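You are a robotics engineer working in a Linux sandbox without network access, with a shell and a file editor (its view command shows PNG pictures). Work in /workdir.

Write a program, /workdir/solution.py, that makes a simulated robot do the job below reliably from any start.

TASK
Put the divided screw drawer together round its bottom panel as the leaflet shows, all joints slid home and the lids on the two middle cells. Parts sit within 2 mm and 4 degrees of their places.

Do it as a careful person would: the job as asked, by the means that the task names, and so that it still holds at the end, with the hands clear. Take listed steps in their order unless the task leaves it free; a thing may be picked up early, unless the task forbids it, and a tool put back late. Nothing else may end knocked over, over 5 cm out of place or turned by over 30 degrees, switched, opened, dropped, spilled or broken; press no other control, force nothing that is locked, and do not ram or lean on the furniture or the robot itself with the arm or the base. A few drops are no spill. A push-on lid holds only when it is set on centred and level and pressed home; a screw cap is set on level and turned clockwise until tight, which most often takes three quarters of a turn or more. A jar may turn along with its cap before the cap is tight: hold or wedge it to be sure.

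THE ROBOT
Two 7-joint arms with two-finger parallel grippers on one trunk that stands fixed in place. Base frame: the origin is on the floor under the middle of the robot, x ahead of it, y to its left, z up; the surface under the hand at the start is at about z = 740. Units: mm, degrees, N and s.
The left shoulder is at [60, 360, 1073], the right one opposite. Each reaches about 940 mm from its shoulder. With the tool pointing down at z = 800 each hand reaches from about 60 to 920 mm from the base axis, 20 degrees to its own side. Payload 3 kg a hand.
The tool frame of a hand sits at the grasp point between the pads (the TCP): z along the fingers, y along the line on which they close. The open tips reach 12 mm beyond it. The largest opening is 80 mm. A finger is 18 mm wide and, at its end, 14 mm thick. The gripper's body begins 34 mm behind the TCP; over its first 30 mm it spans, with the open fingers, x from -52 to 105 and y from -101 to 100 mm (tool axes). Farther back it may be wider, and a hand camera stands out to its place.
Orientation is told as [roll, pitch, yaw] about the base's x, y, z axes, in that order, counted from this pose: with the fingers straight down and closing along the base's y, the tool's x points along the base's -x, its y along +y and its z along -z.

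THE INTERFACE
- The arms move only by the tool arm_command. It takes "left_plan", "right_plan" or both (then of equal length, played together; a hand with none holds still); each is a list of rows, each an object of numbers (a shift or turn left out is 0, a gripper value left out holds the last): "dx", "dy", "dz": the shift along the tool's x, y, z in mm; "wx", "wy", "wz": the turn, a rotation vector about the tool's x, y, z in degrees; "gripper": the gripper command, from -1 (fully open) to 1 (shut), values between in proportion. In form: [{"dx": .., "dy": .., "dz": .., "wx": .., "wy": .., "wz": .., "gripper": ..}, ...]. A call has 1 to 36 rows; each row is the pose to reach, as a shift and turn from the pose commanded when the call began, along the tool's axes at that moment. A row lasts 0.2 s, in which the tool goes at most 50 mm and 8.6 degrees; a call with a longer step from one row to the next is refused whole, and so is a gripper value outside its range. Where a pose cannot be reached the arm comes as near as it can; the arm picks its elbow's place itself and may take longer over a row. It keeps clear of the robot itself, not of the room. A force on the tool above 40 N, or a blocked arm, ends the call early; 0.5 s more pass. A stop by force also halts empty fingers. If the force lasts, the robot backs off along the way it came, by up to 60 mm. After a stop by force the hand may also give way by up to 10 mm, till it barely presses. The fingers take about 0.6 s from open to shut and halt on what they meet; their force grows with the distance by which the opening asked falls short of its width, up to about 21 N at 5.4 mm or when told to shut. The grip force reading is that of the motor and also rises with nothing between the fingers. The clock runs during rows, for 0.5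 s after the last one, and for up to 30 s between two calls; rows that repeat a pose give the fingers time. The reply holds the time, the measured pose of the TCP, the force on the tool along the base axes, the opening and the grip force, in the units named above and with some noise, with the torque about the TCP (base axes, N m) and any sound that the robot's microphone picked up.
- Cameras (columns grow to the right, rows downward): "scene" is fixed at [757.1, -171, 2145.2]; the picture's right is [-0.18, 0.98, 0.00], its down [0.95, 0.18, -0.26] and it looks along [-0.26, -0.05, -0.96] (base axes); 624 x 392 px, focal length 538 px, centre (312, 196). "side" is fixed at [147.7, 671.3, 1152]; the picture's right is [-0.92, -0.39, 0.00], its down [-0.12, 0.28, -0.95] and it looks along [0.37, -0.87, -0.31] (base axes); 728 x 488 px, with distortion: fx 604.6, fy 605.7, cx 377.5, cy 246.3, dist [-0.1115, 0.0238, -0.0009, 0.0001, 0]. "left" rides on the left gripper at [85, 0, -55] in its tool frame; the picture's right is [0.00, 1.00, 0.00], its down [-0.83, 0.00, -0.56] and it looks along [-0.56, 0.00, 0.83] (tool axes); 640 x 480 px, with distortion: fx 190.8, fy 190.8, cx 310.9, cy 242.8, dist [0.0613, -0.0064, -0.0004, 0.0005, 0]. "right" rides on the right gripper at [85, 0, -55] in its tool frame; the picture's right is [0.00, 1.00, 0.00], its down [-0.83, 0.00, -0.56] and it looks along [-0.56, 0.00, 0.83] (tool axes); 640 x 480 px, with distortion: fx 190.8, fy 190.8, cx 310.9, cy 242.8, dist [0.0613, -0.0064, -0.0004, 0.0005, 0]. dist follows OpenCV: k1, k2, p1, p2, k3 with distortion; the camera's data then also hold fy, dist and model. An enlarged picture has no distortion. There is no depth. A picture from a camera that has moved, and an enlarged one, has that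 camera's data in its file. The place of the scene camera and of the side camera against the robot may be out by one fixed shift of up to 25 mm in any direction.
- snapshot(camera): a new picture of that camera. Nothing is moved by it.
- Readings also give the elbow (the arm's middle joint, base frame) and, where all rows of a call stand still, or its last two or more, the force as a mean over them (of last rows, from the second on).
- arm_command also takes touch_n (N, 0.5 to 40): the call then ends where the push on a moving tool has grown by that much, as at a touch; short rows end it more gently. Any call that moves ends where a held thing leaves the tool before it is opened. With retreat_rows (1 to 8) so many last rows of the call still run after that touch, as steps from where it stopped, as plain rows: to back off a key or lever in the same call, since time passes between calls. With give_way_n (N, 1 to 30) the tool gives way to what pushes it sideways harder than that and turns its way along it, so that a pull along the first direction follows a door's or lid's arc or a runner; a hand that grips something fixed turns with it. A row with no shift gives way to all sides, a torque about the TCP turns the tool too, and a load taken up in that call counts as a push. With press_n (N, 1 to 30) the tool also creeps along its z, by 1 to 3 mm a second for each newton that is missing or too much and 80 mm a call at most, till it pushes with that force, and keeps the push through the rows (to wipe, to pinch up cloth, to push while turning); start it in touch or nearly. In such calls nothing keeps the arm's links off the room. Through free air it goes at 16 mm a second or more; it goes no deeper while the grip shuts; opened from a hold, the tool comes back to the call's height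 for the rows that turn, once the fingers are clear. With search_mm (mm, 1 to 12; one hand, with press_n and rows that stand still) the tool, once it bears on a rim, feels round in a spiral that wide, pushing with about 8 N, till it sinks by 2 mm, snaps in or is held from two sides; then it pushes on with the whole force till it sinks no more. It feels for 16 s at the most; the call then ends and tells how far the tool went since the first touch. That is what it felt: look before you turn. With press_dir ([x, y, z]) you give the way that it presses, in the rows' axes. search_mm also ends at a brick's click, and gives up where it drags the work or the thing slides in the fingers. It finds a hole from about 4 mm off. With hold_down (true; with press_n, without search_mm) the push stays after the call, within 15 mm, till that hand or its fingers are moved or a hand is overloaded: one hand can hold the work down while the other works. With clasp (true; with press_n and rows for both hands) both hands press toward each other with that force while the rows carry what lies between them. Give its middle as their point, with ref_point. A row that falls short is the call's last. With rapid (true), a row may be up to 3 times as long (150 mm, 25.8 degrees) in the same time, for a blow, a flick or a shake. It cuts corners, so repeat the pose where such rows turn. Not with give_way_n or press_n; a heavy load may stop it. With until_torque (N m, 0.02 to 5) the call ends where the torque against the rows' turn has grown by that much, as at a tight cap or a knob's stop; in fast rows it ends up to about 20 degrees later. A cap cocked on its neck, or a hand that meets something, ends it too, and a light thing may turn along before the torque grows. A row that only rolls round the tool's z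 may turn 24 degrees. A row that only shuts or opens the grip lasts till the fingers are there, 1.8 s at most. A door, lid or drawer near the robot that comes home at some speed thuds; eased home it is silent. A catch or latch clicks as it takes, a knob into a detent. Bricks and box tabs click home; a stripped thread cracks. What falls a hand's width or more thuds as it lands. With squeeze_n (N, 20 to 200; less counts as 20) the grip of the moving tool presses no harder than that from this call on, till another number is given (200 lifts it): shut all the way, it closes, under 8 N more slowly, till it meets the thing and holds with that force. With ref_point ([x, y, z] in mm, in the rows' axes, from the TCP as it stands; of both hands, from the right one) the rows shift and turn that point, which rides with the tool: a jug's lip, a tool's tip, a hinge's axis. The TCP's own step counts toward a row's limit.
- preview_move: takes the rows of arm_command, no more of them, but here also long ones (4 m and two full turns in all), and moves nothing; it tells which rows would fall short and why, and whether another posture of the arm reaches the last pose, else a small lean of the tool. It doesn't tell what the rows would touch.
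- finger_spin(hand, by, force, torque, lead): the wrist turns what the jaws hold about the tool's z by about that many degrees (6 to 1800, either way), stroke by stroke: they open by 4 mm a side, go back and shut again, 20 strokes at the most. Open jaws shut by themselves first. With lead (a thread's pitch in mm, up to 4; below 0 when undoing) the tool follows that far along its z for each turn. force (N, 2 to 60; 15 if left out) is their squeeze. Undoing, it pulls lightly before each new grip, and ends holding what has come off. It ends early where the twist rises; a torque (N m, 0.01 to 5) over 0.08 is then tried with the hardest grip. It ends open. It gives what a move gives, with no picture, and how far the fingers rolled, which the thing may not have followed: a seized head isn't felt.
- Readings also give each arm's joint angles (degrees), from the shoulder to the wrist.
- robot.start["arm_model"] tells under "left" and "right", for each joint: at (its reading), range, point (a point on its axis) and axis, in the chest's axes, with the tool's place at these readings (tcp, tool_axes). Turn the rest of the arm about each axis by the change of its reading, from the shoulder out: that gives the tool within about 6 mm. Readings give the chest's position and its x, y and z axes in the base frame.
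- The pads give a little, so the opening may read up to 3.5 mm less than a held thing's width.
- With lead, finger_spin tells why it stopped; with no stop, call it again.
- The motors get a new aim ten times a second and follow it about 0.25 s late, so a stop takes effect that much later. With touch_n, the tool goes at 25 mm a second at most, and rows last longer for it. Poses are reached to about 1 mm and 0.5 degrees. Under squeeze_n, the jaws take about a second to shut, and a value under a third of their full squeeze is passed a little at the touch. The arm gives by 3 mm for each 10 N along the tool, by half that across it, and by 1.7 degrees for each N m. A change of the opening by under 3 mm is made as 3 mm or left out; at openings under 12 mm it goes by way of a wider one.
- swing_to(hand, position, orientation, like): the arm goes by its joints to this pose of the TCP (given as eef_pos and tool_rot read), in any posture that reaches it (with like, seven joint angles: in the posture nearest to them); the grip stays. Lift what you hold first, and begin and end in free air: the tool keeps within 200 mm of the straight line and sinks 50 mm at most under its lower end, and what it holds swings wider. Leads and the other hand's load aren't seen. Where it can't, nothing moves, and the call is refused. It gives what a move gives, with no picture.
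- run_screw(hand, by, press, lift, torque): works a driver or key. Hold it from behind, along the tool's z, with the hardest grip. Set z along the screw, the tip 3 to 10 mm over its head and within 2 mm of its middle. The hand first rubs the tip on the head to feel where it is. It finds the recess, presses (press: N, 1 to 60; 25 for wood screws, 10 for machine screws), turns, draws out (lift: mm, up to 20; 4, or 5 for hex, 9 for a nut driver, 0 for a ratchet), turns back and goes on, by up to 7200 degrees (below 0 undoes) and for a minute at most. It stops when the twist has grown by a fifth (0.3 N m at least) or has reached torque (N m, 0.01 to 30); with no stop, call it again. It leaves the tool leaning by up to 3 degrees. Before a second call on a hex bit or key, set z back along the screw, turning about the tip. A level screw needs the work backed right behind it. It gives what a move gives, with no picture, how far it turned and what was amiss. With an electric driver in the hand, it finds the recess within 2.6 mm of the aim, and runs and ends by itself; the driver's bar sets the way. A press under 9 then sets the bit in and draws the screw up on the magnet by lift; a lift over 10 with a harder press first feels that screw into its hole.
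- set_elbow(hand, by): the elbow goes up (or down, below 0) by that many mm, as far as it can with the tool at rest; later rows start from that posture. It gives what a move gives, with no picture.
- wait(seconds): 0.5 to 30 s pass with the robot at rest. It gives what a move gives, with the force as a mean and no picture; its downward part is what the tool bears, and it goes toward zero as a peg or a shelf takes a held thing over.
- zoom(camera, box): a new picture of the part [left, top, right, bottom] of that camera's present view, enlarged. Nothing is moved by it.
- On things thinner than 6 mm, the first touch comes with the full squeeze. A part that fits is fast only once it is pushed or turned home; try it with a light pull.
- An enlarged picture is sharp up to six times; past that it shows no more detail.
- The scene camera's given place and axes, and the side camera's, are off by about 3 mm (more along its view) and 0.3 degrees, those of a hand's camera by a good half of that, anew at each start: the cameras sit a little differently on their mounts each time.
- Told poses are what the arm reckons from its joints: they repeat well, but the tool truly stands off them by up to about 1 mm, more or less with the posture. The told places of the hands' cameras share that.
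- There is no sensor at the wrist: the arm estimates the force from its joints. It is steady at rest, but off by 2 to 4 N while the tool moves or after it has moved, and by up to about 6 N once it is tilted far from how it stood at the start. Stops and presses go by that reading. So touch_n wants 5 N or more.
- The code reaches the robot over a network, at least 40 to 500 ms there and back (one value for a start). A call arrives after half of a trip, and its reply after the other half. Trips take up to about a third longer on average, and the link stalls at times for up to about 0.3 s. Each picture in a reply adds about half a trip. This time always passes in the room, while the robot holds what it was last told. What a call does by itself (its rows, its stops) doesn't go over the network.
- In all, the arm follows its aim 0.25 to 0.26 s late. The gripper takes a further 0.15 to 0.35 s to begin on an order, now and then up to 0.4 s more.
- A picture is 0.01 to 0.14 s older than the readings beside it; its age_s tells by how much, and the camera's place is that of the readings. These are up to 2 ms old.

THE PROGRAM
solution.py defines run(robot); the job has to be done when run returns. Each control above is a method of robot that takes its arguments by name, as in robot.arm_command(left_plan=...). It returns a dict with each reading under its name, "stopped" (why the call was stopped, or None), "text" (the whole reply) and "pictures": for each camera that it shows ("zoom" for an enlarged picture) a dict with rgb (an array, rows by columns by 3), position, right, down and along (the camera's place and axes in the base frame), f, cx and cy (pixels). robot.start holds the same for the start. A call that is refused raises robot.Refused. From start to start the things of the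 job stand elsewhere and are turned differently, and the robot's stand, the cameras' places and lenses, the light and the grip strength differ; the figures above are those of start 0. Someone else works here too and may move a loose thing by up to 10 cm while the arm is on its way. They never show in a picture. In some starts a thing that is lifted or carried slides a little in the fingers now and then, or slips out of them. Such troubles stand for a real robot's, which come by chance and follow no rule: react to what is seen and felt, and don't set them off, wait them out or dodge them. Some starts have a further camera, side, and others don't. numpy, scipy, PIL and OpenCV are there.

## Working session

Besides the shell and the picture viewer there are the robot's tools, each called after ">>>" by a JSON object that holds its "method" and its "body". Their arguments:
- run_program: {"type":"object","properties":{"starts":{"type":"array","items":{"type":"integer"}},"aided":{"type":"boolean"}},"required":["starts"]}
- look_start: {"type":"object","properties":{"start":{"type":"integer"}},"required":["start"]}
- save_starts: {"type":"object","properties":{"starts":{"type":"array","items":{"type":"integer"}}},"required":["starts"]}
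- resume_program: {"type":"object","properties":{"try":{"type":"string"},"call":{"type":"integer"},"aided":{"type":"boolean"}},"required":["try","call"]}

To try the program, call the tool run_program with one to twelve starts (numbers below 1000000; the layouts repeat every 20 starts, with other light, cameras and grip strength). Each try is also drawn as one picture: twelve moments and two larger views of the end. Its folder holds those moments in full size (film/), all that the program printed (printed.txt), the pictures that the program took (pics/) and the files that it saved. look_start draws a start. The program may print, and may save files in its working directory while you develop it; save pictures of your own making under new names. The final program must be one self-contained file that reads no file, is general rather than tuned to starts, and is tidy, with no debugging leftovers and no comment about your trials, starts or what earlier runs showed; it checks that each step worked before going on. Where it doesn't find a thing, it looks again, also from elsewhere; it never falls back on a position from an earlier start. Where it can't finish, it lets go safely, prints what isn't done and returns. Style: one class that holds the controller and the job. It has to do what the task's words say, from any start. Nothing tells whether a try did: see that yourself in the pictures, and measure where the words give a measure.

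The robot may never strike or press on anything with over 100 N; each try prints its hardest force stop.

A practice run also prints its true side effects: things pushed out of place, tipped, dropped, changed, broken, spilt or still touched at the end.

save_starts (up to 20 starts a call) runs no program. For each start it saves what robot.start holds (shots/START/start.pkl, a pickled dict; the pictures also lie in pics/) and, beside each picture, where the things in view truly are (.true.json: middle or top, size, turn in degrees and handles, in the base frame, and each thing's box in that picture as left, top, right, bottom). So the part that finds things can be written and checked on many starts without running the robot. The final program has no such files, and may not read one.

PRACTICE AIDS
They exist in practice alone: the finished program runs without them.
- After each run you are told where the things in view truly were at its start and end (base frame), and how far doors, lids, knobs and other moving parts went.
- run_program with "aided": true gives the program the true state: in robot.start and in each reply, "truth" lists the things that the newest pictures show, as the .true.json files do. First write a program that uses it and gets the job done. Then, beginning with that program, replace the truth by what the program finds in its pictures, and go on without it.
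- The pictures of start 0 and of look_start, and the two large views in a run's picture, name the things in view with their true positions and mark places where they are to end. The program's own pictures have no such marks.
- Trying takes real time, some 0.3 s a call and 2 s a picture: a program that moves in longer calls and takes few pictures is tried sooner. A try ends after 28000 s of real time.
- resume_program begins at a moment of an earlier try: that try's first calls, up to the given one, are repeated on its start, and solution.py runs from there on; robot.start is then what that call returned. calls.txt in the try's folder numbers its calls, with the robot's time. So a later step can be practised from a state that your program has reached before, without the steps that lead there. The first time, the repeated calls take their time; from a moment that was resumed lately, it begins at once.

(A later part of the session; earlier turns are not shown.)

```bash
cd /workdir && ls && ls dev runs | head -60 && cat dev/lib.py && cat solution.py
```

```text
dev
pics
runs
shots
solution.py
start0
truth_all.txt
dev:
__pycache__
layouts.py
lib.py
mont.py
plot.py
rect.py

runs:
002_start0
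003_start0
004_start0
005_start0
006_start0
007_start0
007_start1
007_start2
008_start0
009_start20
009_start21
009_start22
009_start23
009_start24
009_start25
009_start26
009_start27
009_start28
009_start29
009_start30
009_start31
import numpy as np, cv2, os, sys, pickle, json
from scipy.spatial.transform import Rotation as Rot
R0=np.diag([-1.,1,-1])
def rot(rpy): return Rot.from_euler('xyz',rpy,degrees=True).as_matrix()@R0
def rpy_of(R): return Rot.from_matrix(R@R0).as_euler('xyz',degrees=True)
def rz(a): return Rot.from_euler('z',a,degrees=True).as_matrix()
def proj(p,P):
    Rm=np.array([p['right'],p['down'],p['along']]); q=(np.atleast_2d(P)-p['position'])@Rm.T
    x=q[:,:2]/q[:,2:]
    if 'dist' in p:
        k1,k2,p1,p2,k3=p['dist']; r2=(x**2).sum(1,keepdims=True); x=x*(1+k1*r2+k2*r2**2)
    return x*p['f']+[p['cx'],p['cy']]
def load(path):
    from PIL import Image
    p=json.load(open(path.replace('.png','.json')))
    for k in ('position','right','down','along'): p[k]=np.array(p[k])
    p['rgb']=np.array(Image.open(path).convert('RGB'))
    return p
class Dev:
    def __init__(s,robot):
        s.r=robot; s.st=robot.start
        s.pose={h:(np.array(s.st[h+'_eef_pos']),rot(s.st[h+'_tool_rot'])) for h in ('left','right')}
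        s.truth=robot.start.get('truth')
    def upd(s,r):
        if 'left_eef_pos' in r: s.st=r
        if r.get('truth'): s.truth=r['truth']
        if r.get('stopped'): print('STOPPED',r['stopped'])
        return r
    def swing(s,h,p,rpy):
        r=s.upd(s.r.swing_to(hand=h,position=[float(v) for v in p],orientation=[float(v) for v in rpy]))
        s.pose[h]=(np.array(r[h+'_eef_pos']),rot(r[h+'_tool_rot']))
        return r
    def goto(s,h,p,rpy,step=40,astep=8,grip=None,hold=0,**kw):
        p0,Ra=s.pose[h]; Rb=rot(rpy); p=np.array(p,float)
        d=Ra.T@(p-p0); w=Rot.from_matrix(Ra.T@Rb).as_rotvec(degrees=True)
        n=int(max(1,np.ceil(np.linalg.norm(d)/step),np.ceil(np.linalg.norm(w)/astep)))
        rows=[]
        for i in list(range(1,n+1))+[n]*hold:
            t=i/n; row=dict(zip(('dx','dy','dz','wx','wy','wz'),map(float,np.r_[d*t,w*t])))
            if grip is not None: row['gripper']=grip
            rows.append(row)
        r=s.upd(s.r.arm_command(**{h+'_plan':rows},**kw))
        s.pose[h]=(p,Rb) if not r['stopped'] else (np.array(r[h+'_eef_pos']),rot(r[h+'_tool_rot']))
        return r
    def cam_pose(s,h):
        p=np.array(s.st[h+'_eef_pos']); R=rot(s.st[h+'_tool_rot'])
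        return dict(position=p+R@[85,0,-55],right=R@[0,1,0],down=R@[-.8269,0,-.5624],along=R@[-.5624,0,.8269],f=190.8,cx=310.9,cy=242.8,dist=[0.0613,-0.0064,0,0,0])
    def zoomat(s,h,P,w=107):
        p=s.cam_pose(h) if h in('left','right') else s.r.start['pictures'][h]
        W,H=(640,480) if h in('left','right') else p['rgb'].shape[1::-1]
        u,v=proj(p,np.array(P,float))[0]; hh=w*H/W
        u=np.clip(u,w/2,W-w/2); v=np.clip(v,hh/2,H-hh/2)
        r=s.upd(s.r.zoom(camera=h,box=[u-w/2,v-hh/2,u+w/2,v+hh/2]))
        return r['pictures']['zoom']
    def things(s,name): return [t for t in s.truth if name in t['name']]
def show(r,h): print(r['clock'],r[h+'_eef_pos'],r[h+'_tool_rot'],'F',r[h+'_contact_force'],'T',r[h+'_ft_torque'],r[h+'_finger_gap'],r[h+'_grasp_force'],(r['stopped'] or '')[:90],'|',r['text'].split('clock')[0][:200], [ (k,v) for k,v in r.items() if 'sound' in k or 'hear' in k])
import sys,time; sys.path.insert(0,'/workdir/dev')
from lib import *
def run(robot):
    d=Dev(robot)
    park={'left':[330,520,1050],'right':[330,-560,1050]}
    for h in park: d.goto(h,park[h],[0,0,0])
    d.upd(robot.snapshot(camera='scene')); T=list(d.truth)
    def diff(tag,cam='scene'):
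        d.upd(robot.snapshot(camera=cam))
        for t in d.truth:
            same=[u for u in T if u['name']==t['name']]
            if same and min(np.linalg.norm(np.subtract(u['centre'],t['centre'])) for u in same)>2.5: print('  DIFF',tag,t['name'],t['centre'],t['yaw'],t['tilt'],t['foot_top_z'])
    pan=[t for t in T if 'panel' in t['name']][0]
    for name,i,h in (('drawer front',0,'right'),('drawer side',0,'left'),('drawer side',1,'left'),('drawer back',0,'right'),('short div',0,'left'),('short div',1,'left'),('long div',0,'right'),('lid',0,'right'),('lid',1,'right')):
        L=[t for t in T if name in t['name']]
        if len(L)<=i: continue
        t=L[i]; c=np.array(t['centre']); top=t['foot_top_z'][1]
        yaw=(t['yaw']+180)%180-180 if name!='lid' else 0
        g=np.r_[c[:2],top-(10 if 'drawer' in name else 0 if 'short' in name or name=='lid' else 4)]
        print('==',name,i,c)
        def go(tag,*a,**k):
            r=d.goto(h,*a,**k)
            if r['stopped'] or not r['text'].startswith('clock'): print(tag,end=' '); show(r,h); print(r['text'])
            return r
        go('pre',np.r_[g[:2],930],[0,0,yaw],grip=0)
        diff('pre',h)
        go('down',g,[0,0,yaw],grip=0,step=25)
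        r=go('close',g,[0,0,yaw],grip=1); print('gap',r[h+'_finger_gap'],r[h+'_grasp_force'])
        go('lift',np.r_[g[:2],930],[0,0,yaw],step=20)
        P=np.array([480,-80,930.])
        r=go('carry',P,[0,0,yaw+40],step=30,hold=1); 
        d.upd(robot.snapshot(camera=h))
        u=sorted([u for u in d.truth if u['name']==t['name']],key=lambda u:-u['centre'][2])
        if u: print('held',np.round(np.array(u[0]['centre'])-r[h+'_eef_pos']-(c-g),1),(u[0]['yaw']-t['yaw']-40+180)%360-180,u[0]['tilt'],r[h+'_finger_gap'])
        go('back',np.r_[g[:2],930],[0,0,yaw],step=30)
        go('put',g+[0,0,25],[0,0,yaw],step=20)
        go('put',g,[0,0,yaw],step=5,touch_n=8)
        go('open',d.pose[h][0],[0,0,yaw],grip=0)
        go('up',np.r_[g[:2],930],[0,0,yaw])
        go('park',park[h],[0,0,0])
        diff('after'); T=[min([u for u in d.truth if u['name']==t['name']] or [t],key=lambda u:np.linalg.norm(np.subtract(u['centre'],t['centre']))) for t in T]
```

```bash
cd /workdir && for s in 20 21 22 23 24 25 26 27 28 29 30 31; do echo "--- $s"; grep -E "left the tool|DIFF" runs/009_start$s/printed.txt | cut -c1-220 | head -8; done
```

```text
--- 20
  DIFF after drawer back [626.0, -493.0, 786.0] 74.0 31 [751.0, 821.0]
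STOPPED stopped in row 14 (right hand): the held thing left the tool; the commanded pose is now the measured one
carry 174.2 [479.4, -79.6, 928.7] [-0.1, -0.1, -66.0] F [-0.6, -1.3, 1.2] T [0.33, -0.16, 0.06] 0.0 34.6 stopped in row 14 (right hand): the held thing left the tool; the commanded pose is now th |  [('heard', 'thud')]
stopped in row 14 (right hand): the held thing left the tool; the commanded pose is now the measured one
  DIFF after long divider [457.0, -118.0, 749.0] -69.0 90 [746.0, 752.0]
  DIFF pre long divider [457.0, -118.0, 749.0] -69.0 90 [746.0, 752.0]
  DIFF after long divider [457.0, -118.0, 749.0] -69.0 90 [746.0, 752.0]
  DIFF pre long divider [457.0, -118.0, 749.0] -69.0 90 [746.0, 752.0]
--- 21
--- 22
  DIFF after walnut drawer front [477.0, -484.0, 786.0] -87.0 31 [751.0, 821.0]
--- 23
STOPPED stopped in row 5 (left hand): the held thing left the tool; the commanded pose is now the measured one
lift 75.0 [780.9, 95.1, 893.4] [0.3, -0.1, -94.9] F [-0.5, -0.5, -0.2] T [0.16, -0.07, -0.12] 0.0 17.8 stopped in row 5 (left hand): the held thing left the tool; the commanded pose is now the  |  []
stopped in row 5 (left hand): the held thing left the tool; the commanded pose is now the measured one
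  DIFF after dovetailed drawer side [781.0, 98.0, 784.0] 85.0 0 [748.0, 820.0]
  DIFF after walnut cell lid [585.0, -56.0, 752.0] -2.0 0 [740.0, 765.0]
STOPPED stopped in row 4 (right hand): the held thing left the tool; the commanded pose is now the measured one
put 252.4 [639.6, -335.1, 861.8] [0.3, -0.4, -0.1] F [1.3, 1.0, 0.6] T [-0.01, 0.08, 0.05] 0.0 18.0 stopped in row 4 (right hand): the held thing left the tool; the commanded pose is now the |  [('heard', 'thud')]
stopped in row 4 (right hand): the held thing left the tool; the commanded pose is now the measured one
--- 24
--- 25
STOPPED stopped in row 5 (right hand): the held thing left the tool; the commanded pose is now the measured one
lift 217.6 [359.5, -100.3, 842.6] [-0.3, -0.1, -0.2] F [-0.1, -1.6, -1.6] T [0.21, 0.13, 0.12] 0.0 21.4 stopped in row 5 (right hand): the held thing left the tool; the commanded pose is now the |  []
stopped in row 5 (right hand): the held thing left the tool; the commanded pose is now the measured one
--- 26
STOPPED stopped in row 6 (right hand): the held thing left the tool; the commanded pose is now the measured one
lift 81.3 [615.2, -285.9, 912.8] [0.1, 0.3, -99.0] F [-1.7, -1.3, -0.9] T [0.05, -0.24, -0.2] 0.0 24.2 stopped in row 6 (right hand): the held thing left the tool; the commanded pose is now the |  []
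stopped in row 6 (right hand): the held thing left the tool; the commanded pose is now the measured one
  DIFF after walnut drawer front [577.0, -280.0, 784.0] -99.0 0 [748.0, 820.0]
  DIFF after drawer back [646.0, -290.0, 786.0] 81.0 31 [751.0, 821.0]
  DIFF after long divider [399.0, -252.0, 743.0] -98.0 90 [740.0, 746.0]
  DIFF after long divider [519.0, -270.0, 771.0] -99.0 0 [748.0, 794.0]
  DIFF after walnut drawer front [581.0, -275.0, 784.0] -103.0 0 [748.0, 820.0]
--- 27
  DIFF after dovetailed drawer side [637.0, 247.0, 784.0] 110.0 4 [748.0, 820.0]
--- 28
--- 29
  DIFF after walnut drawer front [446.0, -408.0, 786.0] -80.0 31 [751.0, 821.0]
  DIFF after dovetailed drawer side [686.0, 161.0, 784.0] 106.0 4 [748.0, 820.0]
--- 30
  DIFF after dovetailed drawer side [668.0, 152.0, 784.0] 83.0 4 [748.0, 820.0]
--- 31
  DIFF after hold-down arm [392.0, 749.0, 768.0] -90.0 0 [752.0, 784.0]
  DIFF after hold-down arm [392.0, 749.0, 768.0] -90.0 0 [752.0, 784.0]
```

View /workdir/start0/pics/000_scene.png

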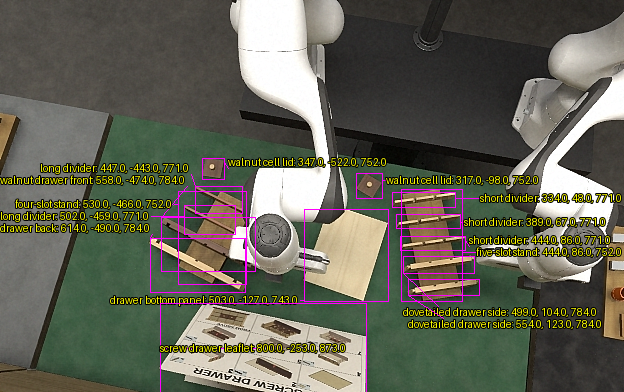

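```bash
cd /workdir && ls -t pics | head -60; for r in runs/00[2-8]_*; do echo $r $(ls $r/pics/*.png 2>/dev/null| wc -l); done; cat truth_all.txt | head -30
```

```text
a.png
b.png
c.png
leaf.png
m2.png
m1.png
runs/002_start0 13
runs/003_start0 22
runs/004_start0 29
runs/005_start0 19
runs/006_start0 36
runs/007_start0 4
runs/007_start1 4
runs/007_start2 4
runs/008_start0 4
== 0 ['scene', 'right', 'left', 'side'] [514.7, 224.3, 1017.5] [592.3, -269.3, 1000.6] [0.0, -0.1, 1073.0] [ 757.1 -171.  2145.2] 538.5 190.8
    dovetailed drawer side [499.0, 104.0, 784.0] [166.0, 12.0, 72.0] 109.0 0
    dovetailed drawer side [554.0, 123.0, 784.0] [166.0, 12.0, 72.0] 109.0 0
    drawer back [614.0, -490.0, 784.0] [254.0, 16.0, 72.0] 74.0 0
    drawer bottom panel [503.0, -127.0, 743.0] [215.0, 162.0, 6.0] 172.0 0
    five-slot stand [444.0, 86.0, 752.0] [100.0, 282.0, 24.0] -71.0 0
    four-slot stand [530.0, -466.0, 752.0] [100.0, 224.0, 24.0] -106.0 0
    long divider [447.0, -443.0, 771.0] [212.0, 6.0, 46.0] -106.0 0
    long divider [502.0, -459.0, 771.0] [212.0, 6.0, 46.0] -106.0 0
    screw drawer leaflet [800.0, -253.0, 873.0] [420.0, 193.0, 265.0] -91.0 0
    short divider [334.0, 48.0, 771.0] [159.0, 6.0, 46.0] -71.0 0
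    short divider [389.0, 67.0, 771.0] [159.0, 6.0, 46.0] -71.0 0
    short divider [444.0, 86.0, 771.0] [159.0, 6.0, 46.0] -71.0 0
    walnut cell lid [317.0, -98.0, 752.0] [52.0, 52.0, 25.0] 159.0 0
    walnut cell lid [347.0, -522.0, 752.0] [52.0, 52.0, 25.0] 3.0 0
    walnut drawer front [558.0, -474.0, 784.0] [254.0, 16.0, 72.0] -106.0 0
== 1 ['scene', 'right', 'left', 'side'] [632.2, 288.8, 1028.9] [531.6, -324.2, 1021.6] [0.0, -0.0, 1073.0] [ 265.5   11.9 1862.5] 314.6 190.8
    backer insert [608.0, 605.0, 760.0] [56.0, 56.0, 12.0] -86.0 0
    dovetailed drawer side [528.0, 79.0, 784.0] [166.0, 12.0, 72.0] 89.0 0
    dovetailed drawer side [586.0, 79.0, 784.0] [166.0, 12.0, 72.0] 89.0 0
    drawer back [618.0, -608.0, 784.0] [254.0, 16.0, 72.0] 78.0 0
    drawer bottom panel [577.0, -205.0, 743.0] [215.0, 162.0, 6.0] 127.0 0
    five-slot stand [470.0, 80.0, 752.0] [100.0, 282.0, 24.0] -91.0 0
    four-slot stand [533.0, -590.0, 752.0] [100.0, 224.0, 24.0] -102.0 0
    long divider [448.0, -572.0, 771.0] [212.0, 6.0, 46.0] -102.0 0
    long divider [504.0, -584.0, 771.0] [212.0, 6.0, 46.0] -102.0 0
    screw drawer leaflet [866.0, -161.0, 873.0] [420.0, 193.0, 265.0] -93.0 0
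    short divider [354.0, 82.0, 771.0] [159.0, 6.0, 46.0] -91.0 0
    short divider [412.0, 81.0, 771.0] [159.0, 6.0, 46.0] -91.0 0
    short divider [470.0, 80.0, 771.0] [159.0, 6.0, 46.0] -91.0 0
```

```bash
cd /workdir && cat dev/mont.py dev/rect.py dev/plot.py dev/layouts.py; python3 dev/mont.py pics/m3.png 5 400 runs/003_start0/pics/*.png;  python3 dev/mont.py pics/m4.png 5 400 runs/004_start0/pics/*.png
```

```text
import sys,glob
from PIL import Image, ImageDraw
def mont(fs,out,cols=3,size=(640,480)):
    rows=(len(fs)+cols-1)//cols
    W=Image.new('RGB',(size[0]*cols,size[1]*rows))
    for i,f in enumerate(fs):
        im=Image.open(f).convert('RGB'); im.thumbnail(size)
        ImageDraw.Draw(im).text((4,4),f.split('/')[-1],fill=(255,255,0))
        W.paste(im,((i%cols)*size[0],(i//cols)*size[1]))
    W.save(out)
if __name__=='__main__':
    out=sys.argv[1]; cols=int(sys.argv[2]); w=int(sys.argv[3])
    mont(sys.argv[4:],out,cols,(w,w*3//4))
from lib import *
from PIL import Image, ImageDraw
def rectify(p,o,ex,ey,w,h,res=20,grid=True,off=(0,0)):
    xs=(np.arange(int(w*res))+.5)/res-w/2; ys=(np.arange(int(h*res))+.5)/res-h/2
    X,Y=np.meshgrid(xs,-ys)
    P=np.array(o)+X.reshape(-1,1)*ex+Y.reshape(-1,1)*ey
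    uv=(proj(p,P)-.5).reshape(X.shape+(2,)).astype(np.float32)
    im=cv2.remap(p['rgb'],uv[...,0],uv[...,1],cv2.INTER_CUBIC)
    im=(255*(im/255.)**.7).astype(np.uint8)
    I=Image.fromarray(im); D=ImageDraw.Draw(I)
    if grid:
        for x in range(int(-w/2),int(w/2)+1):
            for y in range(int(-h/2),int(h/2)+1):
                u,v=(x+w/2)*res,(h/2-y)*res
                D.point((u,v),fill=(0,255,255))
                if x%5==0 and y%5==0: D.line((u-2,v,u+2,v),fill=(0,255,255)); D.line((u,v-2,u,v+2),fill=(0,255,255))
            if x%5==0: D.text(((x+w/2)*res,0),str(x+off[0]),fill=(255,255,0))
        for y in range(int(-h/2),int(h/2)+1):
            if y%5==0: D.text((0,(h/2-y)*res),str(y+off[1]),fill=(255,255,0))
    return I
def tile(ims,cols,out):
    w,h=ims[0].size; W=Image.new('RGB',(w*cols,h*((len(ims)+cols-1)//cols)))
    for i,im in enumerate(ims): W.paste(im,((i%cols)*w,(i//cols)*h))
    W.save(out)
import numpy as np, cv2
COL=[(0,0,220),(0,160,0),(220,0,0),(0,160,220),(200,0,200),(160,160,0),(0,0,0)]
def plot(series,w=640,h=300,title='',ylim=None,dots=True):
    im=np.full((h,w,3),255,np.uint8)
    series=[(np.arange(len(s)),np.array(s)) if not isinstance(s,tuple) else s for s in series]
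    xs=np.concatenate([s[0] for s in series]); ys=np.concatenate([s[1] for s in series])
    x0,x1=xs.min(),xs.max(); y0,y1=ylim or (ys.min()-.05,ys.max()+.05)
    f=lambda x,y: np.c_[40+(x-x0)/(x1-x0+1e-9)*(w-50),h-10-(y-y0)/(y1-y0)*(h-30)].round().astype(np.int32)
    st=10**np.floor(np.log10((y1-y0)/2)); st*=(1 if (y1-y0)/st<8 else 2 if (y1-y0)/st<14 else 5)
    for y in np.arange(np.ceil(y0/st)*st,y1,st):
        v=f(np.array([x0]),np.array([y]))[0,1]; cv2.line(im,(40,v),(w,v),(220,220,220)); cv2.putText(im,'%.3g'%round(y,6),(0,v),0,.35,(0,0,0))
    for i,(x,y) in enumerate(series):
        P=f(x,y); cv2.polylines(im,[P],False,COL[i%7],1,cv2.LINE_AA)
        if dots:
            for p in P: cv2.circle(im,tuple(p.tolist()),2,COL[i%7],-1)
    cv2.putText(im,title,(50,14),0,.5,(0,0,0)); return im
def grid(ims,cols,out):
    while len(ims)%cols: ims.append(np.full_like(ims[0],255))
    cv2.imwrite(out,np.vstack([np.hstack(ims[i:i+cols]) for i in range(0,len(ims),cols)]))
from lib import *
import glob
def truth(s):
    T={}
    for f in glob.glob(f'/workdir/shots/{s}/pics/*.true.json'):
        for t in json.load(open(f))['things']: T[(t['name'],tuple(t['centre']))]=t
    return list(T.values())
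if __name__=='__main__':
  W=np.full((4*400,5*480,3),255,np.uint8)
  for s in range(20):
    im=np.full((400,480,3),255,np.uint8)
    def px(P): P=np.atleast_2d(P); return np.c_[(450-P[:,1])*.38,(1100-P[:,0])*.38].round().astype(np.int32)
    def box(c,sz,yaw,col):
        P=np.array([[1,1,0],[1,-1,0],[-1,-1,0],[-1,1,0]])*np.r_[sz[:2],0]/2@rz(yaw).T+c
        cv2.polylines(im,[px(P)],True,col,1,cv2.LINE_AA)
    for t in truth(s):
        box(t['centre'],t['size'],t['yaw'],(0,0,0))
        if 'panel' in t['name']: box(t['centre'],[254,185],t['yaw'],(0,0,255))
    for y,col in ((360,(255,0,0)),(-360,(0,160,0))):
        cv2.circle(im,tuple(px([60,y])[0].tolist()),int(800*.38),col,1,cv2.LINE_AA)
    cv2.putText(im,str(s),(5,20),0,.7,(0,0,0)); cv2.rectangle(im,(0,0),(479,399),(128,128,128))
    W[s//5*400:s//5*400+400,s%5*480:s%5*480+480]=im
  cv2.imwrite('../pics/a.png',W)
```

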